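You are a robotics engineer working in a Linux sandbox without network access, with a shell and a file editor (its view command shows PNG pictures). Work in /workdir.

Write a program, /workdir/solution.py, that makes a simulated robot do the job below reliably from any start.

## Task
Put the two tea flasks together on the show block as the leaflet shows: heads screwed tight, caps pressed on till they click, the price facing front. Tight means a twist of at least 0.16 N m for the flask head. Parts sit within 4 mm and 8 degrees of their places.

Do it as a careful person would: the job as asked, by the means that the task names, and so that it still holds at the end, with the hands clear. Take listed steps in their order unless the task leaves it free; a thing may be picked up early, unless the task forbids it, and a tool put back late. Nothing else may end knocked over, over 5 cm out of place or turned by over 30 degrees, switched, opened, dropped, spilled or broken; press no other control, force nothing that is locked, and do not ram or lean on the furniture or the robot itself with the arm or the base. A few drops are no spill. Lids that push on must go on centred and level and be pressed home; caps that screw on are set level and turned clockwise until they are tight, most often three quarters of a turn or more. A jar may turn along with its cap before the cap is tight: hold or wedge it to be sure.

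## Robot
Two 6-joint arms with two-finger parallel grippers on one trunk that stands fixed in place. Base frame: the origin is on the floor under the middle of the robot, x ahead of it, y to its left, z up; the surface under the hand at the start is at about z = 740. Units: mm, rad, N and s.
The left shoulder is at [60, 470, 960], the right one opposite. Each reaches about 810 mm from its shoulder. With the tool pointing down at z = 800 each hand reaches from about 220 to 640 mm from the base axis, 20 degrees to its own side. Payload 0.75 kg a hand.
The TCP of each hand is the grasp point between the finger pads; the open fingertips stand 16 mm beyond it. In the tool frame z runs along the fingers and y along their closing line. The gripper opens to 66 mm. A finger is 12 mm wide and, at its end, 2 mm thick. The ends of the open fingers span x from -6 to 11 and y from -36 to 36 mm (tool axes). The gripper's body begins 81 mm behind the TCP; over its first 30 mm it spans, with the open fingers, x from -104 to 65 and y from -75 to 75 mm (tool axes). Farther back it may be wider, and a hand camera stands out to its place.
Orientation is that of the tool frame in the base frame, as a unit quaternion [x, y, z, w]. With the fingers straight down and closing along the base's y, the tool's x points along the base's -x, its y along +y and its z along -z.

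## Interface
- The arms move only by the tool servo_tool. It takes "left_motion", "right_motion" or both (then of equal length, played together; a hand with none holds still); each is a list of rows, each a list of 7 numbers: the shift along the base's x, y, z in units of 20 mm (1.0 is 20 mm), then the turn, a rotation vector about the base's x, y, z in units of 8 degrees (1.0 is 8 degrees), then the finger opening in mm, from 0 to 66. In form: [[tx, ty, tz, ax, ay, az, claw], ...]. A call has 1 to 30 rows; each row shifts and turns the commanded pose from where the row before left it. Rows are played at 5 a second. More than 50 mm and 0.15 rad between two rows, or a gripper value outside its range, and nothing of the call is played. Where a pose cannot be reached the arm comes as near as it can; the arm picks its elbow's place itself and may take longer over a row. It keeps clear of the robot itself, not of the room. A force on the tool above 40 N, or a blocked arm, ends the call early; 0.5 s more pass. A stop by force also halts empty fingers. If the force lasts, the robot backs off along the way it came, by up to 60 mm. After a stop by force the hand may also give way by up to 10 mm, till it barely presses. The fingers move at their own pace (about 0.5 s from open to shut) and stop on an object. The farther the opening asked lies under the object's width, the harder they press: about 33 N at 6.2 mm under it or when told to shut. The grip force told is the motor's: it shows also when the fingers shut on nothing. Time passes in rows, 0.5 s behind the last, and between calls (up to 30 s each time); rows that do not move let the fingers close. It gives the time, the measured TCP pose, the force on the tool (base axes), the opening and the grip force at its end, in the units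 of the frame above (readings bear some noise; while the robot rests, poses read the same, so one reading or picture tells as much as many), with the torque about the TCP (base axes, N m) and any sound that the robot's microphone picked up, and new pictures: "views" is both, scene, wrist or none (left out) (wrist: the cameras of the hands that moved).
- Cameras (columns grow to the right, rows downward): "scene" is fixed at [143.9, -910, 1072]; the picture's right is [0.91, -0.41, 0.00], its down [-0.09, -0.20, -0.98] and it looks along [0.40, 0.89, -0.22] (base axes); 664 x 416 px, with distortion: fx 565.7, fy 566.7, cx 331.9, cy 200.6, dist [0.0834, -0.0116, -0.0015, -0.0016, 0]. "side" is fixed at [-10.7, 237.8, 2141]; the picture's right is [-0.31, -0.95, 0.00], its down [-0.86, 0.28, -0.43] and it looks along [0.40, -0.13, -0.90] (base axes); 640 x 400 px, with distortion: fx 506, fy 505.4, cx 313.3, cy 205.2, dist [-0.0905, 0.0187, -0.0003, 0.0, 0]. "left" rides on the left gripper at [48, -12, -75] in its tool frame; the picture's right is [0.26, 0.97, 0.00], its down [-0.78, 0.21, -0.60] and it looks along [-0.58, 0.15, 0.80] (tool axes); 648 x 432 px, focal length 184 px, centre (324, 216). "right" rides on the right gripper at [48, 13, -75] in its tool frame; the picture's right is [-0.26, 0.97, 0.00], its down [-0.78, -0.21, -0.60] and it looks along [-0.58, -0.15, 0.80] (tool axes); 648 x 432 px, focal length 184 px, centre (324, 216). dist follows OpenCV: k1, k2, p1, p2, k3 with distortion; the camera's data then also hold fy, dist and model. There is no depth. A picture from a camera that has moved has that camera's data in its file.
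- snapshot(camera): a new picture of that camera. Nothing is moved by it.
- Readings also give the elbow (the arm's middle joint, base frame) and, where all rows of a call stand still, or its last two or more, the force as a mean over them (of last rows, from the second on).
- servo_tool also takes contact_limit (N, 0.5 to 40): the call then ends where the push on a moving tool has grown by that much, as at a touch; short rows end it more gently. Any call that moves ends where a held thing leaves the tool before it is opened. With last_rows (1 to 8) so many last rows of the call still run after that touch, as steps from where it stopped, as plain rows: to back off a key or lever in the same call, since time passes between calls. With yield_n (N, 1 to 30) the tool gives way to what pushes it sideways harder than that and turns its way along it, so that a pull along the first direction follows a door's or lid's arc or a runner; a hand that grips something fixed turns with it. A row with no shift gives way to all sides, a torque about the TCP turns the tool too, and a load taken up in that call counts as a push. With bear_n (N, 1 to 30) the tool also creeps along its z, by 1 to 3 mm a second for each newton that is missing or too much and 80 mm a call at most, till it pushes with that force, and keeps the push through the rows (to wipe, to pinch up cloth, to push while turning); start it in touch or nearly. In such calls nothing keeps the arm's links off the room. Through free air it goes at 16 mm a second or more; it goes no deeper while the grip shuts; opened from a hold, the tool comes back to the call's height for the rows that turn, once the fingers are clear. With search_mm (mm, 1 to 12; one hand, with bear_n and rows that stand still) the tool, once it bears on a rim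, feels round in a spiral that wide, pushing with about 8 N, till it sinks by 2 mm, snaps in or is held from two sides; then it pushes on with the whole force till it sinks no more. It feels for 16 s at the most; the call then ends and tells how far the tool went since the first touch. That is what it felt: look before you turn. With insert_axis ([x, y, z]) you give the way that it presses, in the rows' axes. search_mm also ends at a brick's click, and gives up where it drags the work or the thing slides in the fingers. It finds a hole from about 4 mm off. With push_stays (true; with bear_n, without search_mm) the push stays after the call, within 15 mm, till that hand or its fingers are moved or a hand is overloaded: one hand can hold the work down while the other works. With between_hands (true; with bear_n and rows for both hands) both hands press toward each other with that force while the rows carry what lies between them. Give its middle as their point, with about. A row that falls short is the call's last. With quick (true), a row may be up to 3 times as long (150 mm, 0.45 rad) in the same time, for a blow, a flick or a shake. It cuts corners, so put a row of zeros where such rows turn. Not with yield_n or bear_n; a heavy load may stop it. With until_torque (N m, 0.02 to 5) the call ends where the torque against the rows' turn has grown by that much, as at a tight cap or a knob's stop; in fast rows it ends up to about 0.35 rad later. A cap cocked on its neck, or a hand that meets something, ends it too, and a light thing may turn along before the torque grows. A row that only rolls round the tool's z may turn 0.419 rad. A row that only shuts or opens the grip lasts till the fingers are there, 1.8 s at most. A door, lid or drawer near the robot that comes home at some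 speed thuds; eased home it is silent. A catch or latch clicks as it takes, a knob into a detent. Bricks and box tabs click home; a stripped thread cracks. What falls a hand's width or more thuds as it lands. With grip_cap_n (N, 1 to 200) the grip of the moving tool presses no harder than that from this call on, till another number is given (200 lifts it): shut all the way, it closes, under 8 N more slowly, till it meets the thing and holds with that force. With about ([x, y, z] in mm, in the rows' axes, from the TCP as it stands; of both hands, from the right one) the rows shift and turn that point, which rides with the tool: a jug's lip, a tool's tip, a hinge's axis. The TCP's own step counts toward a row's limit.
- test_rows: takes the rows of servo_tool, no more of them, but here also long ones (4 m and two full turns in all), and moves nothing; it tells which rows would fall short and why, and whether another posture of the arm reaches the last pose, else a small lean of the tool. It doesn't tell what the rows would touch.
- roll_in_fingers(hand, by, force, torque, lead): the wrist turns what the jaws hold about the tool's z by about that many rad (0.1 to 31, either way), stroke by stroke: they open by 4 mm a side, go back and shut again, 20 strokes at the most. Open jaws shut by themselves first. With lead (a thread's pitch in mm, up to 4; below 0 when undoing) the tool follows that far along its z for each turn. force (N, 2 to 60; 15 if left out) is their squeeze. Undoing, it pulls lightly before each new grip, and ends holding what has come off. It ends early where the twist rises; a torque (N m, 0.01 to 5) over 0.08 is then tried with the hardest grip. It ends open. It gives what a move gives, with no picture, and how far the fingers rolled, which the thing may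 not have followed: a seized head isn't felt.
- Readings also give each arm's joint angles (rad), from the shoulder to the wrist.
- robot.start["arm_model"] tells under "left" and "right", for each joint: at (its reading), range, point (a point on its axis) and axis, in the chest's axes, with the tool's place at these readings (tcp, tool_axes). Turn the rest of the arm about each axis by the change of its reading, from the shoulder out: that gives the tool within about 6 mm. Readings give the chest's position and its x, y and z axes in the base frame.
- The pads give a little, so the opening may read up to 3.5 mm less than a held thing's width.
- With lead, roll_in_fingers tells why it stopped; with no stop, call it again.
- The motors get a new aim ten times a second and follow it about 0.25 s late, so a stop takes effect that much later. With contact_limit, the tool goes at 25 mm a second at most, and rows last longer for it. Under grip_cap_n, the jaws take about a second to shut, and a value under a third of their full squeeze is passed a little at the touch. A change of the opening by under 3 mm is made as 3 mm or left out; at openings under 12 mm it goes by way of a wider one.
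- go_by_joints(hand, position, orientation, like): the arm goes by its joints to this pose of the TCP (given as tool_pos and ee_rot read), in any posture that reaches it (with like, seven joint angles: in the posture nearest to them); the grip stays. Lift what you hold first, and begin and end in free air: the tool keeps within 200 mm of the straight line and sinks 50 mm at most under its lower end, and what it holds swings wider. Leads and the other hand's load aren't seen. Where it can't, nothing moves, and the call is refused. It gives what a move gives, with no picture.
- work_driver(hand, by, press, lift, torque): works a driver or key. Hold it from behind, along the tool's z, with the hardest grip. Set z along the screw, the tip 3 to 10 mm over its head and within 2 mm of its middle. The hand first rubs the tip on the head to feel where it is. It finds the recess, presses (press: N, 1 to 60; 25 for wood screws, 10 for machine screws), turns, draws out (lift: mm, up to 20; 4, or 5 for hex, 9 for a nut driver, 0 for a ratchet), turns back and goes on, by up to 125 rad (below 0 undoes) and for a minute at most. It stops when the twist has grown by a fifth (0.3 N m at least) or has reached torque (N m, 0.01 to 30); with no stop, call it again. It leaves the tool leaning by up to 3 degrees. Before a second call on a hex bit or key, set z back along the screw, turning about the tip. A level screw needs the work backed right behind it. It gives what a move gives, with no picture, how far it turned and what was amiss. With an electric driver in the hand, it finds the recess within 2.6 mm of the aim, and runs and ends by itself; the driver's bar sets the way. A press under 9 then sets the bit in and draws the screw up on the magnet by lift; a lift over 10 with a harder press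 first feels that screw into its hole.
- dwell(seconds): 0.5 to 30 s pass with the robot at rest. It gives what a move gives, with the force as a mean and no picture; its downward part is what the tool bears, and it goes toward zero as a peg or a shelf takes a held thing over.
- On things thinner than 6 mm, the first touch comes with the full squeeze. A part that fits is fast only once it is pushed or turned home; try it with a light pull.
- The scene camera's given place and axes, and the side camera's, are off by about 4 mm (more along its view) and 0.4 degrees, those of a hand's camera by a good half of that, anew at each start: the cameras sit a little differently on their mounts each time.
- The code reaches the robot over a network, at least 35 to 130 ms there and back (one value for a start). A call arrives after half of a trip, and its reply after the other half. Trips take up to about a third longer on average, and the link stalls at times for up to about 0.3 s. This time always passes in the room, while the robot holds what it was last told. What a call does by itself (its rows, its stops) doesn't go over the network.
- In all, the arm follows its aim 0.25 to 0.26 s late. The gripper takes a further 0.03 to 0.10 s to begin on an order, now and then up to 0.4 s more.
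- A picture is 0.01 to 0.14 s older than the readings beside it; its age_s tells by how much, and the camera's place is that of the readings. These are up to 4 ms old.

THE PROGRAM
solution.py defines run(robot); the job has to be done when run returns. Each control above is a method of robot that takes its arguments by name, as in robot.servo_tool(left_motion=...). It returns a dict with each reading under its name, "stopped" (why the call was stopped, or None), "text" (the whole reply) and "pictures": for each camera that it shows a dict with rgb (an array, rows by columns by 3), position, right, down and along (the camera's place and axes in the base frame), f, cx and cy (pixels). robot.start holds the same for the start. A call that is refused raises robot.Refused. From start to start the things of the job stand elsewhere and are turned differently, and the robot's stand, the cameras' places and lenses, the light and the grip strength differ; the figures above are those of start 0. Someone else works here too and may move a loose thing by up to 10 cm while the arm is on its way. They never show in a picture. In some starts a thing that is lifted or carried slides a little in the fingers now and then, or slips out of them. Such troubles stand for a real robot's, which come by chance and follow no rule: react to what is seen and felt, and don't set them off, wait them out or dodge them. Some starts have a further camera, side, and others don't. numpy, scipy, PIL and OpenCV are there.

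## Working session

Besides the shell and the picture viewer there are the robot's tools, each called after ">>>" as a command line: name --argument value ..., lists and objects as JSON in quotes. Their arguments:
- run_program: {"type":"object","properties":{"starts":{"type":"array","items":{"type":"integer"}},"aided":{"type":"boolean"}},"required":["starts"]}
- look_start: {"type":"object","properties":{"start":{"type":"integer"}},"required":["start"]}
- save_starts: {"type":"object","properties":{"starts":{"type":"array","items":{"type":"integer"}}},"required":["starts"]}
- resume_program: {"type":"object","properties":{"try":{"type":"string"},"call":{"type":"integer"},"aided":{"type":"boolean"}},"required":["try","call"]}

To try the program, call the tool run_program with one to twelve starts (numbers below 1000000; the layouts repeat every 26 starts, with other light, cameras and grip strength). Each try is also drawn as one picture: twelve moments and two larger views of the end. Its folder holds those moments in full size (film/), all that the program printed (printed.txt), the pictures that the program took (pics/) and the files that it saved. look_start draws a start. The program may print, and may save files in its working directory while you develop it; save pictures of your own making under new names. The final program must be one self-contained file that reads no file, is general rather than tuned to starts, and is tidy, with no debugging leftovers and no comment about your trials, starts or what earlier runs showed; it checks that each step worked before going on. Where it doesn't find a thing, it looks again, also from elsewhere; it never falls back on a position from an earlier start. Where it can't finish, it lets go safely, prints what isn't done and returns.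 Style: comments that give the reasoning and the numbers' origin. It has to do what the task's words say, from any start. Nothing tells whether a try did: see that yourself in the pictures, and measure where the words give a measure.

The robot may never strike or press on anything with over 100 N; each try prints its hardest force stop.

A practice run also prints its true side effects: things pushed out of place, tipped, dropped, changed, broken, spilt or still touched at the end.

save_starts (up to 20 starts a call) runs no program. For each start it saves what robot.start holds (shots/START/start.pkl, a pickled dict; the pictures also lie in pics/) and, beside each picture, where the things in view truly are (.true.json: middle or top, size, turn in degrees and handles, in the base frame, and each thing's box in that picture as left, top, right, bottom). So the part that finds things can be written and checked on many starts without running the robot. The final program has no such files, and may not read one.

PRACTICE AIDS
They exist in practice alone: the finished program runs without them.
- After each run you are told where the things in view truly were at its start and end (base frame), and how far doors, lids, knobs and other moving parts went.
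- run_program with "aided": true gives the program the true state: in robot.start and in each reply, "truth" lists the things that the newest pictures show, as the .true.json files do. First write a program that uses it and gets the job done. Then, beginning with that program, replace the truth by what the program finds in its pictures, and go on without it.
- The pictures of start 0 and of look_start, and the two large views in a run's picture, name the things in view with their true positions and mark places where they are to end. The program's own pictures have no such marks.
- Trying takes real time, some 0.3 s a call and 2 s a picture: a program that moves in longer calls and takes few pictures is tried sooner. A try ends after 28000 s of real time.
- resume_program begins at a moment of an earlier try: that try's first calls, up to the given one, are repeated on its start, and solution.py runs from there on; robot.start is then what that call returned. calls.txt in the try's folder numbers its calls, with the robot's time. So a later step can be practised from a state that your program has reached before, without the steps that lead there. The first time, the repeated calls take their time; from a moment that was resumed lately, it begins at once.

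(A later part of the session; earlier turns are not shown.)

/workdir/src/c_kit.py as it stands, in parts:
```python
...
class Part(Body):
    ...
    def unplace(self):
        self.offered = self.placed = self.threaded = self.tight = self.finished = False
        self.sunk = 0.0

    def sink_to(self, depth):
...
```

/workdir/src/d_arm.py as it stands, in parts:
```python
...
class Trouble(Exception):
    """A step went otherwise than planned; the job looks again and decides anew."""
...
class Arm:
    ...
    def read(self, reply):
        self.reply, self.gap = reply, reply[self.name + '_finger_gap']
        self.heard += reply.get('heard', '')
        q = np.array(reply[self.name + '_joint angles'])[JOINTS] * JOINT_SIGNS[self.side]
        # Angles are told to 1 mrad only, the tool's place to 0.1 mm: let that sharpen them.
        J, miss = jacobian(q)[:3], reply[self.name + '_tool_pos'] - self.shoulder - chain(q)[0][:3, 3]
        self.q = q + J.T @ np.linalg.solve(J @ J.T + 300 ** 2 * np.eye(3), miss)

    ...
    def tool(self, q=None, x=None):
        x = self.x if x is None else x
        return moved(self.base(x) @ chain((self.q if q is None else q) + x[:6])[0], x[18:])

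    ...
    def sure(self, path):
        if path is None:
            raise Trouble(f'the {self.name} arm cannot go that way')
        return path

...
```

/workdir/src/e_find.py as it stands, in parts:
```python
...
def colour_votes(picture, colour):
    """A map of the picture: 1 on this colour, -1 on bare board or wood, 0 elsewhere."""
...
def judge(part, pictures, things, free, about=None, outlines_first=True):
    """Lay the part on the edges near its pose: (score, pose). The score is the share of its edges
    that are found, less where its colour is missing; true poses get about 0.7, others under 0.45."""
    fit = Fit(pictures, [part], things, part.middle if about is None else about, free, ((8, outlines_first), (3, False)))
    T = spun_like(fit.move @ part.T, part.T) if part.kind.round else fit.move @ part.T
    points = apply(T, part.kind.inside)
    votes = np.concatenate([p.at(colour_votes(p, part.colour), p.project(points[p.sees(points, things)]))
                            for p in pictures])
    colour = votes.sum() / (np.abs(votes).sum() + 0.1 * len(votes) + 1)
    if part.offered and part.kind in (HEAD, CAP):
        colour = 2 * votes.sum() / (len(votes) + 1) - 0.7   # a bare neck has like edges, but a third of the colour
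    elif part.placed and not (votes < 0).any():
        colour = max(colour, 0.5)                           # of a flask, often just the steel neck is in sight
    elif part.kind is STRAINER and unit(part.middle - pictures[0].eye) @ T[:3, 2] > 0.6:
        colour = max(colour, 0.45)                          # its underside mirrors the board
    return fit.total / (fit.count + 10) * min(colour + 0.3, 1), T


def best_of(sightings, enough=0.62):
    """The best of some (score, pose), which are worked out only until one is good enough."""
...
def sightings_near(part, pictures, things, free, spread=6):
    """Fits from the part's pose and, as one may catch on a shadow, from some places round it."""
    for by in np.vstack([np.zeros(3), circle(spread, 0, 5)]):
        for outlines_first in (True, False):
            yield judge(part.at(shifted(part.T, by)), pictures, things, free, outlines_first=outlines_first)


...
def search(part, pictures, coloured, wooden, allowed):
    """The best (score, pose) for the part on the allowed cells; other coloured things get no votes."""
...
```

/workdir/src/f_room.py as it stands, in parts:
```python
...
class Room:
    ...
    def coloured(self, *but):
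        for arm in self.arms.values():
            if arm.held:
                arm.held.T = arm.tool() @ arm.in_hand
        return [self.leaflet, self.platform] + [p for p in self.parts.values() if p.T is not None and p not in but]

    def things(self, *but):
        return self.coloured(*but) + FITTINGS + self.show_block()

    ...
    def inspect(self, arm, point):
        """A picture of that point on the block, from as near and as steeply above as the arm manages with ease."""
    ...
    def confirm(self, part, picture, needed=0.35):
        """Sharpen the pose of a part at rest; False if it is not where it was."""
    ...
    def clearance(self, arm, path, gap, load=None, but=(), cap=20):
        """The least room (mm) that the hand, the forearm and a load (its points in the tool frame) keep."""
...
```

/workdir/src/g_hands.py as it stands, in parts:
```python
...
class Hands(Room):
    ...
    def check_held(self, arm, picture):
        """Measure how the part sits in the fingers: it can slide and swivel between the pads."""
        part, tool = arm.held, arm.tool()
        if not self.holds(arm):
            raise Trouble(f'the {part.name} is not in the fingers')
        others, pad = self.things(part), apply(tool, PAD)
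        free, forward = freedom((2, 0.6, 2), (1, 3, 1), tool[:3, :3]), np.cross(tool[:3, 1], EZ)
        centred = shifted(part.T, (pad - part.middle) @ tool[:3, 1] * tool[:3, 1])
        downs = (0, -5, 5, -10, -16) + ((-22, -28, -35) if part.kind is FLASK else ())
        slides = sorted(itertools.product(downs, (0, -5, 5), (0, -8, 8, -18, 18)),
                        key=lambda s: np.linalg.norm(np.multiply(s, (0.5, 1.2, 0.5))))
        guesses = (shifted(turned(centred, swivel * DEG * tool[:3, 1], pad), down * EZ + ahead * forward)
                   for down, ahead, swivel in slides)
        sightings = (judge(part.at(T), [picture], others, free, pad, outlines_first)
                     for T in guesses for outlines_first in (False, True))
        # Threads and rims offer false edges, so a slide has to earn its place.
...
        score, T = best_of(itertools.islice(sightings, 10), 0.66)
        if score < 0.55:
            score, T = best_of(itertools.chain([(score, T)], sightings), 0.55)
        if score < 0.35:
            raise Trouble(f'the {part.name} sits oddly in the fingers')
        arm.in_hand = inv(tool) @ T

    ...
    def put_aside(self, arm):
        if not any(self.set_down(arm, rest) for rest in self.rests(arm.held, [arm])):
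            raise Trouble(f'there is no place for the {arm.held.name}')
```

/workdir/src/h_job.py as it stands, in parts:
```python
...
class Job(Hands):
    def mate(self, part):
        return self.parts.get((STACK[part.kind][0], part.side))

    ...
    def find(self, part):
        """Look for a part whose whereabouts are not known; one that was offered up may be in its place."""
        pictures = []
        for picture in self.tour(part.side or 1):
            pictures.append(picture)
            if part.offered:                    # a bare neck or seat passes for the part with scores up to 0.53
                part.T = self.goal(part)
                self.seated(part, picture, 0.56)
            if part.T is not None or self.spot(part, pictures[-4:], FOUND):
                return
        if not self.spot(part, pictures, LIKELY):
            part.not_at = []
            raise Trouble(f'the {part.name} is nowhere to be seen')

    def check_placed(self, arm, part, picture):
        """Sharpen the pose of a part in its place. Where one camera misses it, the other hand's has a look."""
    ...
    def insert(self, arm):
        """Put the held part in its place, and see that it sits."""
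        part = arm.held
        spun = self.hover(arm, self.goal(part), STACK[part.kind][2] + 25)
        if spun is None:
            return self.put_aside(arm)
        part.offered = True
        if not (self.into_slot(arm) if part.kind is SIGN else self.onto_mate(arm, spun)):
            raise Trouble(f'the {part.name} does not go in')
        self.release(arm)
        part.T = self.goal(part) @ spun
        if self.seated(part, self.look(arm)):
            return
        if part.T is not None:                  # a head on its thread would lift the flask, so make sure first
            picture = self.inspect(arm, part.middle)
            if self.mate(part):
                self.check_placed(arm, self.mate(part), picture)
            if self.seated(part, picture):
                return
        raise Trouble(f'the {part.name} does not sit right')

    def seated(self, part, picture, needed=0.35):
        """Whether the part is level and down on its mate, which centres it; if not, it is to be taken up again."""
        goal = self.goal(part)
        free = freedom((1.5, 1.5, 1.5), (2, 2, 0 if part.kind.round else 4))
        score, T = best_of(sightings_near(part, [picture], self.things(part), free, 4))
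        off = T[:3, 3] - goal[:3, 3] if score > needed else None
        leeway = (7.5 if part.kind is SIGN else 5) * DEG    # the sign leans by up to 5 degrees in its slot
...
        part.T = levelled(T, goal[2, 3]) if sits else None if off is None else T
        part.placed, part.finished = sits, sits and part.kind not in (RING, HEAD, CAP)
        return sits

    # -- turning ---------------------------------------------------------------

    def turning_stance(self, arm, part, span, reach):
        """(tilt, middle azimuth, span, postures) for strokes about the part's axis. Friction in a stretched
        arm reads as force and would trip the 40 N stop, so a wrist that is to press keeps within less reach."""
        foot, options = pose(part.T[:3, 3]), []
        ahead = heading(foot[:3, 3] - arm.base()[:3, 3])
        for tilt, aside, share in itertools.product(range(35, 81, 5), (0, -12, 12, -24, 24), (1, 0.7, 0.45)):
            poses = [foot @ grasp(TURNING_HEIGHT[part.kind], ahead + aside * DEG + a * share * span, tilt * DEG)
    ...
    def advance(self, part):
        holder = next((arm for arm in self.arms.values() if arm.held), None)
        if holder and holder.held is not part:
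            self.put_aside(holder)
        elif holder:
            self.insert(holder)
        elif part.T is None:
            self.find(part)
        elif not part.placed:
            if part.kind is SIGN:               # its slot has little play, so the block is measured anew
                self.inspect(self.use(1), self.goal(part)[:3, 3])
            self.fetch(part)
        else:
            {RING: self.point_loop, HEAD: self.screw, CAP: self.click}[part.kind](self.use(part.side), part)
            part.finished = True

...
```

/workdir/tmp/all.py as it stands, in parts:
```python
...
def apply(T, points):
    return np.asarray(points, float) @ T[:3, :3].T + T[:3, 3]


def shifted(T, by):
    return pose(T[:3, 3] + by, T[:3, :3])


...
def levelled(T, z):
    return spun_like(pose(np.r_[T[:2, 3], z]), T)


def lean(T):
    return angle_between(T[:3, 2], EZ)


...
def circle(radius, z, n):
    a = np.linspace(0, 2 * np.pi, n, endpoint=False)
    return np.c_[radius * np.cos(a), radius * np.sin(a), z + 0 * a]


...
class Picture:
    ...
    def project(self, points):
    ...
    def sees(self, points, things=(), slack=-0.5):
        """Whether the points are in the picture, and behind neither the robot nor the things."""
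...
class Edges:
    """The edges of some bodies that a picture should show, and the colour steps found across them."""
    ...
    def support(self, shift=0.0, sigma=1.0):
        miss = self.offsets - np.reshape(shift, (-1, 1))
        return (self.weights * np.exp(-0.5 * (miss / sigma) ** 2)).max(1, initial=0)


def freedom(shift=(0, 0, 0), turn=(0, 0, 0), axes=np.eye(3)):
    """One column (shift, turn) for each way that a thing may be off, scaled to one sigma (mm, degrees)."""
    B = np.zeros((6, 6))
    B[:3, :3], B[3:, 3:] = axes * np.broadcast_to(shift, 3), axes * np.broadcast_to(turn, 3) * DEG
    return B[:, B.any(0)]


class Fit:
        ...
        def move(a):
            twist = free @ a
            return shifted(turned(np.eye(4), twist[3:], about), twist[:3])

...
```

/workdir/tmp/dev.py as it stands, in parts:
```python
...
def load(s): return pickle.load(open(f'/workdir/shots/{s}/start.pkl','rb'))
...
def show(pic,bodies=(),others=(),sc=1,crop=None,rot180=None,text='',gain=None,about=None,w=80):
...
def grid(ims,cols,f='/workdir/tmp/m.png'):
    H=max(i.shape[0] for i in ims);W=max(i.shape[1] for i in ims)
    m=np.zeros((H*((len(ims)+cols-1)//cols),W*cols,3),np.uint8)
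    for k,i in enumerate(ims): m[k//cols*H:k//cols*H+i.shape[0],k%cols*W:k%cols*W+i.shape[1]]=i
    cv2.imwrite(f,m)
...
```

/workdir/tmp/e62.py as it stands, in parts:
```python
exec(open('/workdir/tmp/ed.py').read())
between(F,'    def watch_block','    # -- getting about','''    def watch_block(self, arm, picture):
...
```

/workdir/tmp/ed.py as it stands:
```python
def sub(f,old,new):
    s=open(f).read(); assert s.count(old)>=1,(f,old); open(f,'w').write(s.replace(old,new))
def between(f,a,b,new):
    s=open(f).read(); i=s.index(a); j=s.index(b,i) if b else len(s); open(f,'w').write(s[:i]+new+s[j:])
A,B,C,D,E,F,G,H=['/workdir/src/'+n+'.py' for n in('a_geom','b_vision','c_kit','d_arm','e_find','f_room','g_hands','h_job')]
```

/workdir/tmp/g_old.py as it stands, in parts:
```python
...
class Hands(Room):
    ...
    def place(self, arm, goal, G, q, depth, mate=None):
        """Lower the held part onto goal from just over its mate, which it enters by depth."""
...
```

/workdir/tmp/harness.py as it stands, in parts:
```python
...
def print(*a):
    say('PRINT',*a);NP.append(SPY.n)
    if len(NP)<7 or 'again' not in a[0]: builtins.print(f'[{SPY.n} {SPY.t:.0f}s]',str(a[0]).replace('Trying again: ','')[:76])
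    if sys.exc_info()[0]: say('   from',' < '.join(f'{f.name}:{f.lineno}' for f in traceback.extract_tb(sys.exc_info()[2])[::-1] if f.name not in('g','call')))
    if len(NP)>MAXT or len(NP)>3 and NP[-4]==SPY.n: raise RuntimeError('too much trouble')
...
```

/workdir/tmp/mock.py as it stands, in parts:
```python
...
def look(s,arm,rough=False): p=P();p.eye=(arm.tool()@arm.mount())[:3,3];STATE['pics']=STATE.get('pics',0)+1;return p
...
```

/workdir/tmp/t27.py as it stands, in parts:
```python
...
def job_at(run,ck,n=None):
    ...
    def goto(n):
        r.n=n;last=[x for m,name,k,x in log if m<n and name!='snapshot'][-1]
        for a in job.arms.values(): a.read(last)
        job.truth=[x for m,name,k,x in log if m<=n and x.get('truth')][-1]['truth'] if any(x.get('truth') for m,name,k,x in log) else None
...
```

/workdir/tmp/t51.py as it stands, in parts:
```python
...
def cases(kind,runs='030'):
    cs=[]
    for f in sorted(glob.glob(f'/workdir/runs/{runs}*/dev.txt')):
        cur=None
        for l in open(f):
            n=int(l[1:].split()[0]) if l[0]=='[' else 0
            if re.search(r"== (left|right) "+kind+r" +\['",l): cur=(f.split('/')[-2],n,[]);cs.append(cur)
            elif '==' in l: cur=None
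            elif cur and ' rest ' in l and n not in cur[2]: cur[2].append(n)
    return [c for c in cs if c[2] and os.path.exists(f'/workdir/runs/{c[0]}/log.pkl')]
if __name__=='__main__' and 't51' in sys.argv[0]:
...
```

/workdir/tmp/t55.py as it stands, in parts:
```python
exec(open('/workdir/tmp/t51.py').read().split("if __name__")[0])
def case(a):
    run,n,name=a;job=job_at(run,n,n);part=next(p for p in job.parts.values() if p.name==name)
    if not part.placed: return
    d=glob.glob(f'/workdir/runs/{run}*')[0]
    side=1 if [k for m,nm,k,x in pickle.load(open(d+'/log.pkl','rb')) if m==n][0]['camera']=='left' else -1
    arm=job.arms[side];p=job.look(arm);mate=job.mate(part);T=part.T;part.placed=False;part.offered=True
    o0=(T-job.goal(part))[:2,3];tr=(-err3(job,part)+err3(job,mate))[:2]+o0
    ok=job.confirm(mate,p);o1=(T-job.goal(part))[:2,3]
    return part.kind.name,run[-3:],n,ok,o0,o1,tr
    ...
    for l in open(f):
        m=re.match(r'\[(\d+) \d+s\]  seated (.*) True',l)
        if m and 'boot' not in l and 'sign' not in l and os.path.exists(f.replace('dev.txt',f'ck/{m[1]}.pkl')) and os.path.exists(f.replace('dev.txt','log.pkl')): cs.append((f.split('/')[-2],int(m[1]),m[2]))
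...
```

View /workdir/tmp/m.png

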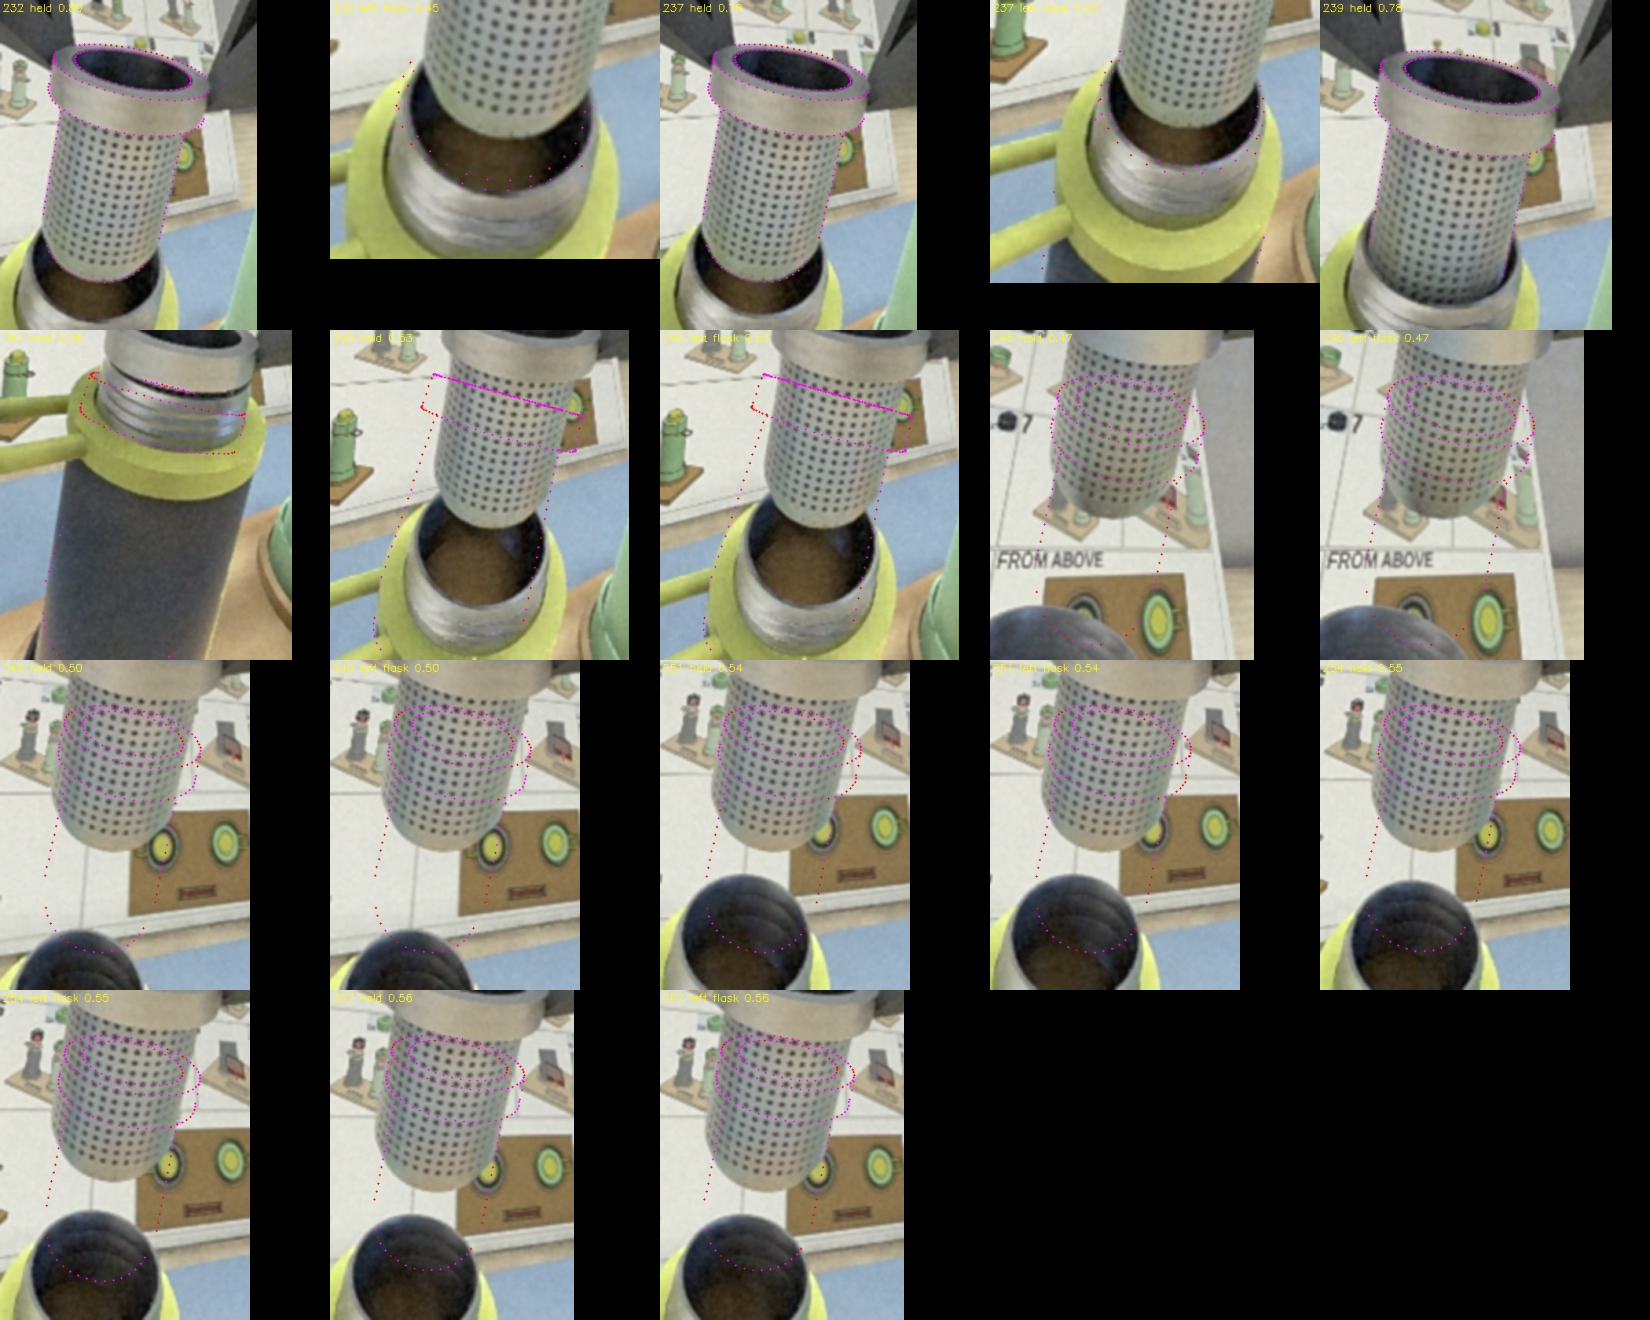

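```bash
cd /workdir; python3 - <<'E'
import glob,re,collections,numpy as np
S=collections.defaultdict(list);Hd=collections.defaultdict(list)
for f in sorted(glob.glob('runs/03[012]*/dev.txt')+glob.glob('runs/02[89]*/dev.txt')):
    kind=None
    for l in open(f):
        m=re.search(r'== (?:left |right )?(.*?) (placed)? ?\[',l)
        if m: kind=m[1].strip()
        m=re.search(r'\[(\d+) .*seated (?:left |right )?(.*) True ([\d.]+)/',l)
        if m: S[m[2]].append((float(m[3]),f[5:17],m[1]))
        m=re.search(r'\[(\d+) .*held  ([\d.]+)/(\d+) gap ([\d.]+) pad \[(.*?)\] e-t \[(.*?)\]',l)
        if m: Hd[kind].append((float(m[2]),f[5:17],m[1],np.array(m[5].split(),float),np.array(m[6].split(),float)))
for k,v in S.items(): print(k,len(v),np.percentile([x[0] for x in v],[5,25,50]),sorted(v)[:4])
for k,v in Hd.items():
    good=[x for x in v if np.linalg.norm(x[4])<5];bad=[x for x in v if np.linalg.norm(x[4])>=5]
    P=np.array([x[3] for x in good]);print(k,len(good),'score',np.percentile([x[0] for x in good],[0,1,5,50]),'pad r max',np.hypot(P[:,0],P[:,1]).max().round(1),'z',P[:,2].min(),P[:,2].max(),'bad',collections.Counter(x[1] for x in bad))
    print('    low:',[(x[0],x[1][1:3]+'_'+x[1][9:],x[2]) for x in sorted(good,key=lambda x:x[0])[:8]])
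E
cat > tmp/t57.py <<'E'
exec(open('/workdir/tmp/t27.py').read().split("if __name__")[0])
job=job_at('032_start120',223);arm=job.arms[1];part=arm.held;ims=[]
for n in (225,227,232,237,239):
    job.goto(n);p=job.look(arm);job.check_held(arm,p)
    if n<239: job.confirm(job.mate(part),p)
job.goto(241);p=job.look(arm);others=job.things(part);tool=arm.tool();pad=apply(tool,PAD)
free=freedom((2, 0.6, 2), (1, 3, 1), tool[:3, :3])
for of in (False,True):
    s,T=judge(part,[p],others,free,pad,of);e=Edges(p,[part.at(T)],others,3)
    pts=apply(T,part.kind.inside);v=p.at(colour_votes(p,'steel'),p.project(pts[p.sees(pts,others)]))
    print(s,len(e.points),e.support().mean(),len(v),(v>0).sum(),(v<0).sum());ims.append(show(p,[part.at(T)],others,3,about=part.middle,w=110))
grid(ims,2)
E
python3 tmp/t57.py
```

```text
boot 94 [0.7  0.75 0.8 ] [(0.64, '028_start54/', '45'), (0.68, '030_start89/', '46'), (0.68, '031_start128', '43'), (0.69, '032_start121', '56')]
flask 92 [0.63   0.6675 0.69  ] [(0.6, '031_start128', '93'), (0.62, '028_start54/', '91'), (0.62, '031_start104', '124'), (0.62, '031_start116', '133')]
carry ring 88 [0.75 0.78 0.81] [(0.73, '028_start54/', '177'), (0.74, '030_start99/', '174'), (0.74, '031_start116', '204'), (0.75, '030_start84/', '218')]
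strainer 82 [0.72 0.75 0.77] [(0.47, '032_start120', '273'), (0.64, '032_start119', '282'), (0.67, '032_start124', '247'), (0.72, '028_start54/', '238')]
head 81 [0.61 0.68 0.72] [(0.38, '030_start79/', '302'), (0.52, '028_start57/', '755'), (0.57, '032_start84/', '423'), (0.59, '032_start123', '462')]
cap 75 [0.667 0.705 0.76 ] [(0.63, '032_start120', '739'), (0.63, '032_start84/', '657'), (0.65, '028_start54/', '677'), (0.66, '032_start117', '669')]
price sign 51 [0.69 0.71 0.74] [(0.68, '029_start58/', '47'), (0.68, '032_start120', '780'), (0.69, '028_start52/', '752'), (0.69, '029_start54/', '137')]
boot 656 score [0.56 0.67 0.71 0.78] pad r max 2.4 z 18.1 92.8 bad Counter({'031_start84/': 25, '028_start63/': 1})
    low: [(0.56, '31_84/', '96'), (0.61, '32_129', '70'), (0.66, '28_54/', '40'), (0.66, '28_54/', '42'), (0.66, '30_86/', '55'), (0.67, '30_84/', '75'), (0.67, '31_86/', '74'), (0.67, '32_120', '61')]
flask 544 score [0.63 0.68 0.7  0.77] pad r max 3.6 z 66.7 73.9 bad Counter({'031_start84/': 2, '031_start111': 1})
    low: [(0.63, '30_86/', '95'), (0.65, '30_86/', '93'), (0.67, '31_86/', '99'), (0.68, '28_52/', '121'), (0.68, '30_89/', '112'), (0.68, '30_93/', '125'), (0.68, '30_93/', '127'), (0.68, '30_93/', '134')]
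carry ring 529 score [0.66 0.7  0.72 0.81] pad r max 4.0 z 0.5 6.7 bad Counter({'030_start79/': 3, '028_start61/': 1})
    low: [(0.66, '31_116', '201'), (0.67, '30_79/', '194'), (0.69, '30_84/', '215'), (0.69, '31_128', '139'), (0.7, '28_58/', '153'), (0.7, '30_84/', '213'), (0.7, '30_86/', '191'), (0.7, '31_103', '170')]
strainer 527 score [0.38  0.51  0.653 0.77 ] pad r max 6.4 z 5.7 53.2 bad Counter({'032_start120': 11})
    low: [(0.38, '28_62/', '406'), (0.4, '31_103', '266'), (0.43, '30_100', '222'), (0.44, '30_98/', '264'), (0.5, '32_118', '260'), (0.51, '30_84/', '265'), (0.51, '32_84/', '243'), (0.53, '30_98/', '293')]
head 722 score [0.55 0.57 0.59 0.66] pad r max 6.6 z 11.2 20.4 bad Counter({'030_start89/': 4, '031_start119': 2, '028_start52/': 1, '028_start57/': 1})
    low: [(0.55, '28_57/', '668'), (0.55, '32_84/', '414'), (0.56, '32_129', '449'), (0.56, '32_129', '452'), (0.57, '28_57/', '674'), (0.57, '30_84/', '459'), (0.57, '30_88/', '313'), (0.57, '32_125', '451')]
cap 501 score [0.61 0.64 0.66 0.74] pad r max 3.9 z 9.3 12.5 bad Counter()
    low: [(0.61, '32_117', '658'), (0.63, '30_84/', '681'), (0.64, '28_55/', '653'), (0.64, '28_55/', '657'), (0.64, '32_120', '734'), (0.64, '32_84/', '650'), (0.65, '30_98/', '787'), (0.65, '32_117', '648')]
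price sign 234 score [0.61 0.66 0.7  0.79] pad r max 2.8 z 31.0 44.0 bad Counter({'030_start84/': 6, '028_start52/': 1, '028_start54/': 1})
    low: [(0.61, '32_120', '768'), (0.65, '28_54/', '736'), (0.66, '28_54/', '731'), (0.66, '31_106', '757'), (0.67, '28_54/', '733'), (0.67, '30_98/', '839'), (0.69, '28_54/', '705'), (0.69, '28_54/', '707')]
None 108 score [0.58   0.5884 0.72   0.77  ] pad r max 2.9 z 29.7 47.4 bad Counter()
    low: [(0.58, '29_54/', '114'), (0.58, '29_58/', '119'), (0.7, '29_58/', '65'), (0.71, '29_58/', '101'), (0.72, '29_54/', '55'), (0.72, '29_54/', '57'), (0.72, '29_54/', '59'), (0.72, '29_54/', '66')]
0.41384109205768177 146 0.829967441994768 51 32 19
0.4132647698497943 147 0.830221585678111 51 32 19
```

View /workdir/tmp/m.png

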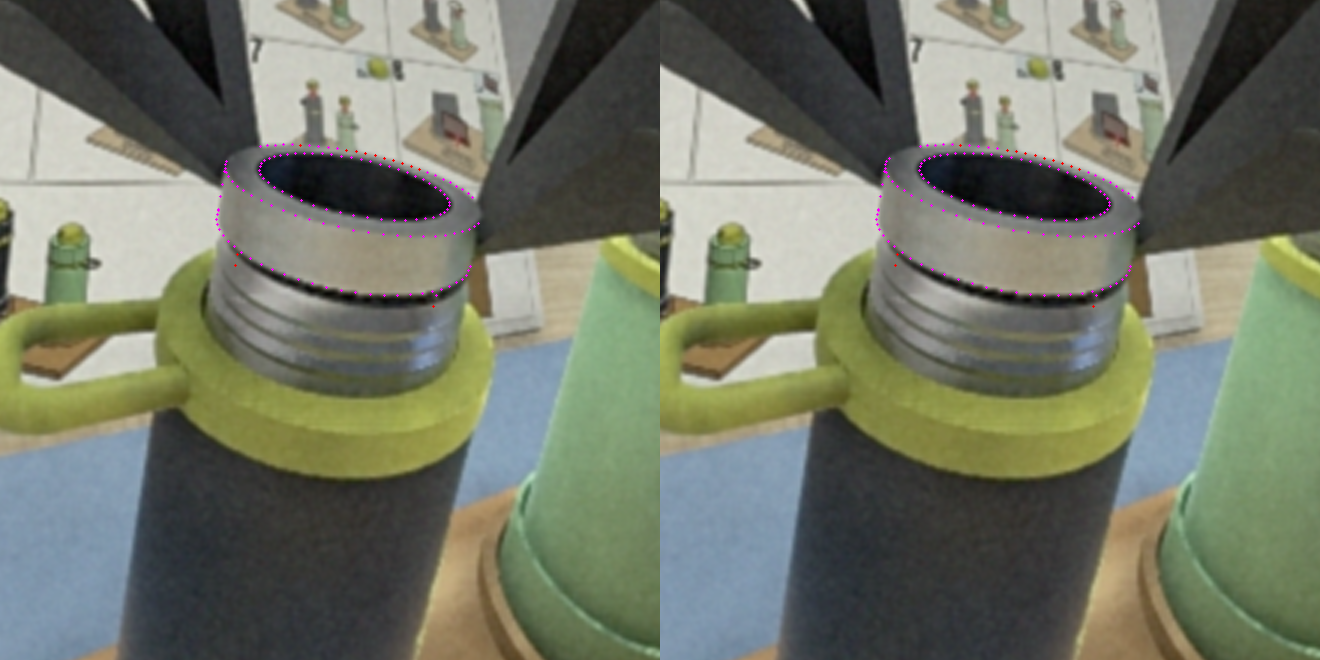

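```bash
cd /workdir; cat > tmp/t58.py <<'E'
exec(open('/workdir/tmp/t51.py').read().split("if __name__")[0])
NEXT={'boot':FLASK,'flask':RING,'carry ring':STRAINER,'strainer':HEAD,'head':CAP}
def raw(job,part,p):
    goal=job.goal(part);free=freedom((1.5,1.5,1.5),(2,2,0 if part.kind.round else 4));things=job.things(part);out=[]
    for by in np.vstack([np.zeros(3),circle(4,0,5)]):
      for of in (True,False):
        q=part.at(shifted(goal,by));f=Fit([p],[q],things,q.middle,free,((8,of),(3,False)));T=f.move@q.T
        pts=apply(T,part.kind.inside);v=p.at(colour_votes(p,part.colour),p.project(pts[p.sees(pts,things)]))
        off=(T-goal)[:3,3];ok=np.hypot(*off[:2])<5.5 and abs(off[2])<3 and lean(T)<5*DEG
        out.append((f.total/(f.count+10),v.sum()/(np.abs(v).sum()+.1*len(v)+1),v.sum()/(len(v)+1),ok))
    return np.array(out)
def case(a):
    run,ck,n,name,what=a;job=job_at(run,ck,n);d=glob.glob(f'/workdir/runs/{run}*')[0]
    side=1 if [k for m,nm,k,x in pickle.load(open(d+'/log.pkl','rb')) if m==n][0]['camera']=='left' else -1
    arm=job.arms[side];p=job.look(arm);part=next(q for q in job.parts.values() if q.name==name);res=[]
    if not part.placed: return res
    if what=='inspect':   # ring inspected: what is not there yet
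        for k in (STRAINER,HEAD,CAP):
            q=job.parts[k,part.side]
            if job.mate(q).placed and (not q.placed or k is not STRAINER or not job.parts[HEAD,part.side].placed) and (k is not HEAD or job.parts[STRAINER,part.side].placed): res.append((k.name,'far',q.placed,run[1:3]+run[9:],n,raw(job,q,p)))
        return res
    res.append((part.kind.name,'near',True,run[1:3]+run[9:],n,raw(job,part,p)))
    if part.kind.name in NEXT:
        q=job.parts[NEXT[part.kind.name],part.side]
        if not q.placed: res.append((q.kind.name,'near',False,run[1:3]+run[9:],n,raw(job,q,p)))
    return res
cs=[]
for f in sorted(glob.glob('/workdir/runs/03[12]*/dev.txt')):
    if f.split('/')[-2] in('031_start84','031_start119','032_start120'): continue
    cks=sorted(int(os.path.basename(x)[:-4]) for x in glob.glob(f.replace('dev.txt','ck/*')));last=None
    for l in open(f):
        m=re.match(r'\[(\d+) \d+s\]  seated (.*) True',l)
        if m and int(m[1]) in cks: cs.append((f.split('/')[-2],int(m[1]),int(m[1]),m[2],'seated'))
        m=re.match(r'\[(\d+) \d+s\]  inspect (\w+)',l)
        if m and int(m[1]) in cks: cs.append((f.split('/')[-2],int(m[1]),int(m[1]),m[2]+' carry ring','inspect'))
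R=[o for r in Pool(2).map(case,cs) for o in r];pickle.dump(R,open('/workdir/tmp/t58.pkl','wb'))
E
time python3 tmp/t58.py; cat > tmp/t59.py <<'E'
import pickle,numpy as np
R=pickle.load(open('/workdir/tmp/t58.pkl','rb'));np.set_printoptions(precision=2,suppress=True,linewidth=200)
for key in sorted({o[:3] for o in R}):
    r=[o for o in R if o[:3]==key];b=np.array([o[5][o[5][:,0].argmax()] for o in r])
    if not key[2]: bo=np.array([o[5][(o[5][:,0]*o[5][:,3]).argmax()]*[o[5][:,3].max(),1,1,1] for o in r])
    print(key,len(r),'edge',np.percentile(b[:,0],[0,10,50,90,100]),'col',np.percentile(b[:,1],[0,50,100]),'share',np.percentile(b[:,2],[0,10,50,90,100]),'ok',int(b[:,3].sum()),'' if key[2] else ('ok-edge',np.sort(bo[:,0])[-4:]))
E
python3 tmp/t59.py
```

```text
('boot', 'near', True) 42 edge [0.69 0.74 0.8  0.86 0.88] col [0.85 0.9  0.9 ] share [0.61 0.9  0.98 0.99 0.99] ok 42 
('cap', 'far', False) 42 edge [0.24 0.3  0.36 0.5  0.54] col [-0.47 -0.01  0.43] share [-0.09 -0.04 -0.    0.02  0.13] ok 31 ('ok-edge', array([0.5 , 0.51, 0.53, 0.54]))
('cap', 'far', np.True_) 1 edge [0.66 0.66 0.66 0.66 0.66] col [0.9 0.9 0.9] share [0.98 0.98 0.98 0.98 0.98] ok 1 
('cap', 'near', False) 42 edge [0.28 0.32 0.39 0.46 0.47] col [-0.68  0.02  0.39] share [-0.24 -0.1   0.    0.03  0.07] ok 22 ('ok-edge', array([0.43, 0.45, 0.46, 0.47]))
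('cap', 'near', True) 42 edge [0.63 0.69 0.77 0.8  0.82] col [0.89 0.9  0.9 ] share [0.98 0.98 0.99 0.99 0.99] ok 42 
('carry ring', 'near', False) 42 edge [0.29 0.35 0.39 0.44 0.5 ] col [-0.75 -0.47  0.57] share [-0.33 -0.2  -0.1  -0.    0.15] ok 35 ('ok-edge', array([0.44, 0.46, 0.5 , 0.5 ]))
('carry ring', 'near', True) 42 edge [0.7  0.75 0.78 0.84 0.86] col [0.77 0.9  0.9 ] share [0.85 0.89 0.96 0.98 0.99] ok 42 
('flask', 'near', False) 42 edge [0.13 0.15 0.24 0.33 0.39] col [0.12 0.34 0.5 ] share [0.06 0.11 0.15 0.24 0.27] ok 35 ('ok-edge', array([0.34, 0.36, 0.37, 0.39]))
('flask', 'near', True) 42 edge [0.6  0.65 0.7  0.75 0.76] col [0.81 0.88 0.9 ] share [0.72 0.76 0.81 0.88 0.95] ok 42 
('head', 'far', np.True_) 43 edge [0.64 0.66 0.74 0.79 0.82] col [0.87 0.9  0.9 ] share [0.77 0.9  0.97 0.98 0.99] ok 42 
('head', 'near', False) 42 edge [0.25 0.3  0.36 0.42 0.46] col [-0.46  0.05  0.78] share [-0.26 -0.05  0.02  0.34  0.4 ] ok 24 ('ok-edge', array([0.42, 0.44, 0.44, 0.46]))
('head', 'near', True) 42 edge [0.57 0.64 0.73 0.78 0.79] col [0.89 0.9  0.9 ] share [0.92 0.93 0.97 0.98 0.99] ok 42 
('price sign', 'near', True) 21 edge [0.69 0.71 0.83 0.88 0.89] col [0.74 0.87 0.9 ] share [0.31 0.41 0.75 0.92 0.95] ok 20 
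('strainer', 'far', False) 9 edge [0.39 0.42 0.46 0.48 0.5 ] col [0.79 0.87 0.88] share [0.44 0.75 0.85 0.88 0.88] ok 8 ('ok-edge', array([0.47, 0.47, 0.48, 0.48]))
('strainer', 'near', False) 42 edge [0.3  0.33 0.41 0.48 0.49] col [0.71 0.85 0.89] share [0.55 0.63 0.8  0.96 0.97] ok 31 ('ok-edge', array([0.47, 0.48, 0.48, 0.48]))
('strainer', 'near', True) 42 edge [0.69 0.74 0.78 0.8  0.85] col [0.65 0.89 0.9 ] share [0.7  0.9  0.96 0.98 0.98] ok 42 
real	2m3.769s
user	3m50.964s
sys	0m2.783s
```

```bash
cd /workdir; cat > tmp/e63.py <<'E'
exec(open('/workdir/tmp/ed.py').read())
sub(E,'''    elif part.placed and not (votes < 0).any():''','''    elif part.offered and part.kind is STRAINER:
        colour = 1                                          # its rim mirrors whatever is round it
    elif part.placed and not (votes < 0).any():''')
sub(G,'''        # Threads and rims offer false edges, so a slide has to earn its place.
        sightings = ((score - 0.008 * min(np.linalg.norm((T - centred)[:3, 3]), 10), T) for score, T in sightings)
''','''
        def worth(score, T):
            """Threads and holes offer false edges, so a slide has to earn its place, and end between the pads."""
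            x, y, z = apply(inv(T), pad)
            gripped = np.hypot(x, y) < 12 and -7 < z < part.kind.height + 7
            return gripped * score - 0.008 * min(np.linalg.norm((T - centred)[:3, 3]), 10), T

        sightings = itertools.starmap(worth, sightings)
''')
sub(G,"        if score < 0.35:\n            raise Trouble(f'the {part.name} sits oddly","        if score < 0.42:\n            raise Trouble(f'the {part.name} sits oddly")
sub(H,'''            if part.offered:                    # a bare neck or seat passes for the part with scores up to 0.53
                part.T = self.goal(part)
                self.seated(part, picture, 0.56)
''','''            if part.offered:
                part.T = self.goal(part)
                self.seated(part, picture)
''')
between(H,"        part.T = self.goal(part) @ spun\n        if self.seated","    # -- turning ---",'''        part.T = self.goal(part) @ spun
        if self.seated(part, self.look(arm)):
            return
        # A head that is on its thread would bring the flask along if it were taken up again, so make sure.
        part.T = self.goal(part) @ spun if part.T is None else part.T
        picture = self.inspect(arm, part.middle)
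        if self.mate(part):
            self.check_placed(arm, self.mate(part), picture)
        if not self.seated(part, picture):
            raise Trouble(f'the {part.name} does not sit right')

    def seated(self, part, picture):
        """Whether the part is level and down on its mate, which centres it; if not, it is to be taken up again."""
        goal = self.goal(part)
        free = freedom((1.5, 1.5, 1.5), (2, 2, 0 if part.kind.round else 4))
        score, T = best_of(sightings_near(part, [picture], self.things(part), free, 4))
        # A bare neck passes for a strainer with scores up to 0.5; for the other parts its colour is wrong.
        off = T[:3, 3] - goal[:3, 3] if score > (0.57 if part.kind is STRAINER else 0.5) else None
        leeway = (7.5 if part.kind is SIGN else 5) * DEG    # the sign leans by up to 5 degrees in its slot
        sits = off is not None and np.hypot(*off[:2]) < 5.5 and abs(off[2]) < 3 and lean(T) < leeway
        part.T = levelled(T, goal[2, 3]) if sits else None if off is None else T
        part.placed, part.finished = sits, sits and part.kind not in (RING, HEAD, CAP)
        return sits

''')
sub(H,'''        if holder and holder.held is not part:
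            self.put_aside(holder)''','''        if holder and (holder.held is not part or part.setbacks > 2):     # a fresh grip may do better
            self.put_aside(holder)''')
sub(H,'''            if arm.held:
                if self.clearance(''','''            if arm.held:
                arm.held.setbacks += 1
                if self.clearance(''')
sub(C,'''        self.sunk = 0.0
''','''        self.sunk, self.setbacks = 0.0, 0
''')
E
python3 tmp/e63.py; awk -F'[][ ]' '$2>=665 && $2<=690' runs/032_start120/dev.txt | cut -c1-200 | head -24;  awk -F'[][ ]' '$2>=775 && $2<=815' runs/032_start119/dev.txt | cut -c1-200 | head -24; grep -h "   ! " runs/032_start122/dev.txt | cut -c1-250; grep -h CPU runs/032*/dev.txt
```

```text
[665 1222s]   settle 4 [-1.3  0.8  0.3] [-0.  0. -0.]
[667 1223s]  rest left cap True 0.79/1 e-t [-0.1 -0.1 -0.6] tilt 0/0 z748
[671 1229s]  held  0.77/1 gap 32.5 pad [ 1.9 -0.2 11.7] e-t [-0.1 -0.6 -0.6] tilt 0/1 z776
[671 1229s] == left cap  ['left'] pics 178
[674 1238s]  held  0.73/1 gap 32.5 pad [ 1.9 -0.2 11.7] e-t [ 0.2 -0.1 -1. ] tilt 0/1 z942
[674 1238s]  rest left head True 0.73/1 e-t [ 0.2 -0.3 -0.2] tilt 0/0 z884
[676 1240s]  held  0.72/1 gap 32.5 pad [ 2.4 -0.1 11.6] e-t [-1.4  0.9 -0.4] tilt 1/0 z920
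[676 1240s]  rest left head True 0.69/1 e-t [-0.1  0.4 -0.2] tilt 0/0 z884
[680 1249s]   settle 4 [ 1.8 -2.8  8.5] [-1.  -1.2  0.3]
[680 1249s] PRINT Trying again: the left hand does not get to its place.
[680 1249s]    from settle:330 < line_up:98 < onto_mate:123 < insert:148 < advance:356 < work:408
[682 1252s] == left cap  ['left'] pics 180
[684 1254s]  held  0.74/1 gap 32.5 pad [ 1.5 -0.4 11.8] e-t [ 0.5 -0.2 -1.5] tilt 1/1 z953
[684 1254s]  rest left head True 0.73/1 e-t [-0.1 -0.2 -0.2] tilt 0/0 z884
[686 1257s]  held  0.72/1 gap 32.5 pad [ 2.1 -0.2 11.7] e-t [-0.7  1.4 -0.5] tilt 0/0 z926
[686 1257s]  rest left head True 0.69/1 e-t [-0.5  0.8 -0.2] tilt 0/0 z884
[689 1263s]   settle 3 [-0.1  0.3 -0.8] [ 0.1 -0.   0. ]
[690 1263s]  held  0.73/1 gap 32.5 pad [ 1.9 -0.2 11.7] e-t [ 0.3  0.4 -0.6] tilt 0/0 z928
[690 1263s]  rest left head True 0.69/1 e-t [-0.4  0.8 -0.2] tilt 0/0 z884
[779 1381s]    ! servo_tool None [('heard', 'snap')]
[782 1386s] == price sign  [] pics 198
[786 1395s]  block 0.86 [0.9 0.1 0. ] -0.3103914828214601 [(array([  0.5,  -1. , 760. ]), -90.0)]
[786 1395s]  inspect left [-121.2  120.1  167.9] 0.82
[788 1401s]  plan right price sign to [-43.3   0.3 760. ] cost 0.8 tilt 40 world tilt 40 az -0 [ 9.8  8.3 13.6 -9.2  7.2 15.8]
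[790 1407s]  rest price sign True 0.72/1 e-t [-0.1  0.8 -1.4] tilt 0/0 yaw 4/-90 z748
[792 1409s]  rest price sign True 0.83/1 e-t [ 1.6  0.8 -2.2] tilt 0/0 yaw 1/-90 z748
[793 1412s]   settle 1 [ 0.1 -0.4  2. ] [ 0.2 -0.1 -0.5]
[795 1414s]  rest price sign True 0.74/1 e-t [ 1.3  0.8 -1.3] tilt 0/6 yaw 1/-90 z748
[797 1420s]    ! servo_tool stopped in row 13 (right hand): the force on the tool passed its limit at 40 N (the readings are from after the stop); the commanded pose is now the measured one []
[797 1420s]   settle 1 [  2.6  -8.1 -15.4] [ 0.1  1.3 -0.9]
[797 1420s] PRINT Trying again: the right arm stopped: stopped in row 13 (right hand): the force on the tool passed its limit at 40 N (the readings are from after the stop); the commanded pose is now 
[797 1420s]    from servo:273 < play:262 < settle:328 < pick:180 < fetch:58 < advance:362 < work:408
[801 1431s] == price sign  [] pics 202
[803 1435s]  block 0.85 [ 1.4 -0.   0. ] -0.3946794297054786 [(array([  4.5,   1. , 760. ]), -91.0)]
[803 1435s]  inspect left [-123.4  116.9  164.7] 0.78
[805 1441s]  plan right price sign to [-42.8   0.3 760. ] cost 2.0 tilt 40 world tilt 40 az 1 [  9.8   8.2  13.6  22.3  -7.6 -15.9]
[808 1454s]  rest price sign True 0.80/1 e-t [-1.9 -0.2 -2.1] tilt 0/5 yaw 1/-90 z748
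[810 1457s]  rest price sign True 0.82/1 e-t [-2.2 -0.3 -2.1] tilt 0/5 yaw 0/-90 z748
[814 1468s]   settle 4 [-0.6 -0.6 -1.2] [ 0.1  0.2 -0.3]
[599 1011s]    ! servo_tool None [('heard', 'snap')]
[642 1079s]    ! servo_tool stopped in row 2 (right hand): the force on the tool passed its limit at 40 N (the readings are from after the stop); the commanded pose is now the measured one [('heard', 'snap')]
[812 1420s] CPU 78.484085932
[760 1430s] CPU 273.459857695
[849 1533s] CPU 68.879449967
[790 1430s] CPU 87.465081498
[750 1285s] CPU 69.44698983
[696 1173s] CPU 64.384233183
[719 1180s] CPU 66.679358835
[819 1402s] CPU 72.251980643
[734 1286s] CPU 71.745808141
[764 1294s] CPU 76.470142369
[731 1281s] CPU 96.732580228
[708 1197s] CPU 74.56308486
```

```bash
cd /workdir; cat tmp/t47.py; python3 tmp/t47.py 032_start120 left 673 690; python3 tmp/t47.py 032_start119 right 789 798
```

```text
exec(open('/workdir/tmp/dev.py').read())
import pickle
run,name,a,b=sys.argv[1],sys.argv[2],int(sys.argv[3]),int(sys.argv[4]);side=1 if name=='left' else -1
L=pickle.load(open(glob.glob(f'/workdir/runs/{run}*')[0]+'/log.pkl','rb'));sh=SHOULDER*[1,side,1];C=None
np.set_printoptions(precision=0,suppress=True,linewidth=200)
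for n,nm,k,r in L:
    if nm=='snapshot': continue
    q=np.array(r[name+'_joint angles'])[JOINTS]*JOINT_SIGNS[side];mx=0;lim=9
    if nm=='go_by_joints' and k['hand']==name: C=pose(np.array(k['position'])-sh,Rotation.from_quat(k['orientation']).as_matrix())
    elif name+'_motion' in k:
        for row in k[name+'_motion']:
            C=moved(C,np.r_[np.array(row[:3])*20,np.array(row[3:6])*8*DEG]);mx=max(mx,np.linalg.norm(C[:3,3]-HAND*C[:3,2]))
        if r['stopped'] or any('out of reach' in x for x in r): C=chain(q)[0]
    else: continue
    if a<=n<=b:
        o=min(postures(C),key=lambda p:np.abs(p-q).sum(),default=q*np.nan)
        print(n,len(k.get(name+'_motion',[])),f'{r["time_s"]:.1f}','q',(q*100),'o-q',1000*(o-q),'C-T',C[:3,3]-chain(q)[0][:3,3],f'reach {mx:.0f}','F',np.array(r[name+'_contact_force']))
673 6 1237.8 q [-71.  83.  79.   1.  75.  -2.] o-q [ -2.  -0. -33.  -4.  11.   3.] C-T [ 2. -4. 13.] reach 582 F [-13.  10.  -0.]
675 6 1239.9 q [-71.  85.  82.   1.  71.  -2.] o-q [  4. -10.   3.  -6.  -9.   6.] C-T [2. 1. 7.] reach 579 F [ 2. -2.  5.]
677 14 1243.6 q [-71.  84.  83.   3.  71.  -3.] o-q [ -0.  -7. -11.  -7.  -4.   3.] C-T [ 1. -2. 10.] reach 581 F [ 4. -2.  4.]
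678 3 1244.8 q [-71.  84.  83.   3.  70.  -3.] o-q [  2.  -7. -11. -10.  -5.   6.] C-T [ 2. -2. 10.] reach 577 F [-7.  7.  1.]
679 13 1248.1 q [-71.  86.  80.   2.  72.  -2.] o-q [  0. -16.  11.   4. -15.  -6.] C-T [1. 0. 8.] reach 582 F [ 3. -3.  4.]
680 3 1249.4 q [-71.  86.  81.   1.  73.  -1.] o-q [  0. -16.  -5.  -8.  -1.   3.] C-T [ 0. -1. 13.] reach 578 F [-5.  4.  1.]
681 6 1251.2 q [-71.  85.  76.   1.  78.  -1.] o-q [  0. -50. -28.  -3.  13.   5.] C-T [ 1. -1. 45.] reach 585 F [-0.  1. -8.]
682 0 1252.1 q [-71.  85.  75.   1.  78.  -1.] o-q [  0. -50. -26.  -3.  12.   5.] C-T [ 0. -1. 45.] reach 0 F [ 0.  2. -7.]
683 4 1253.7 q [-67.  85.  72. -21.  81.  30.] o-q [  2. -11.  -9.  -3.  -5.   1.] C-T [ 2. -0. 13.] reach 586 F [-5.  3.  0.]
685 9 1256.6 q [-66.  85.  81. -24.  73.  32.] o-q [ 3. -5. -4. -4. -4.  2.] C-T [2. 0. 6.] reach 584 F [ 4. -4.  4.]
687 3 1258.1 q [-66.  85.  82. -24.  72.  32.] o-q [ 1. -9. -8.  5. -9. -5.] C-T [ 3. -0. 11.] reach 578 F [-18.  13.  -2.]
688 3 1259.4 q [-66.  85.  82. -24.  72.  32.] o-q [  1. -11.  -6. -11. -11.  11.] C-T [ 2. -2. 12.] reach 578 F [-11.   8.  -0.]
689 13 1262.6 q [-66.  86.  79. -24.  75.  32.] o-q [ 1. -8.  2. -1. -7.  0.] C-T [1. 0. 6.] reach 583 F [ 4. -3.  5.]
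789 27 1407.1 q [100.  73. 140. -88.  78. 153.] o-q [ -0.  -3.   4.  -7. -13.   4.] C-T [0. 2. 1.] reach 515 F [2. 3. 5.]
791 6 1409.1 q [ 99.  73. 145. -92.  68. 152.] o-q [-4. -4. -1. -1. -4. -7.] C-T [2. 0. 2.] reach 498 F [2. 4. 5.]
793 11 1412.3 q [100.  75. 142. -90.  72. 154.] o-q [ 0. -8. -1. -7. -0.  8.] C-T [1. 1. 5.] reach 501 F [-2. -4.  4.]
794 7 1414.3 q [ 99.  79. 138. -93.  71. 158.] o-q [-11.  13. -15.  -5. -17.  -5.] C-T [ 7.  1. -2.] reach 505 F [-22. -21.  18.]
796 10 1417.2 q [ 99.  80. 136. -92.  71. 155.] o-q [-18.  31. -16.   9. -17.  -8.] C-T [  7.  -4. -14.] reach 509 F [-20. -14.  23.]
797 13 1420.2 q [ 99.  80. 135. -92.  72. 154.] o-q [ 0. -0.  0.  0.  0.  0.] C-T [0. 0. 0.] reach 509 F [-1.  0.  3.]
798 1 1421.1 q [ 99.  80. 135. -92.  72. 154.] o-q [ 0. -0.  0.  0.  0.  0.] C-T [0. 0. 0.] reach 507 F [-2.  1.  2.]
```

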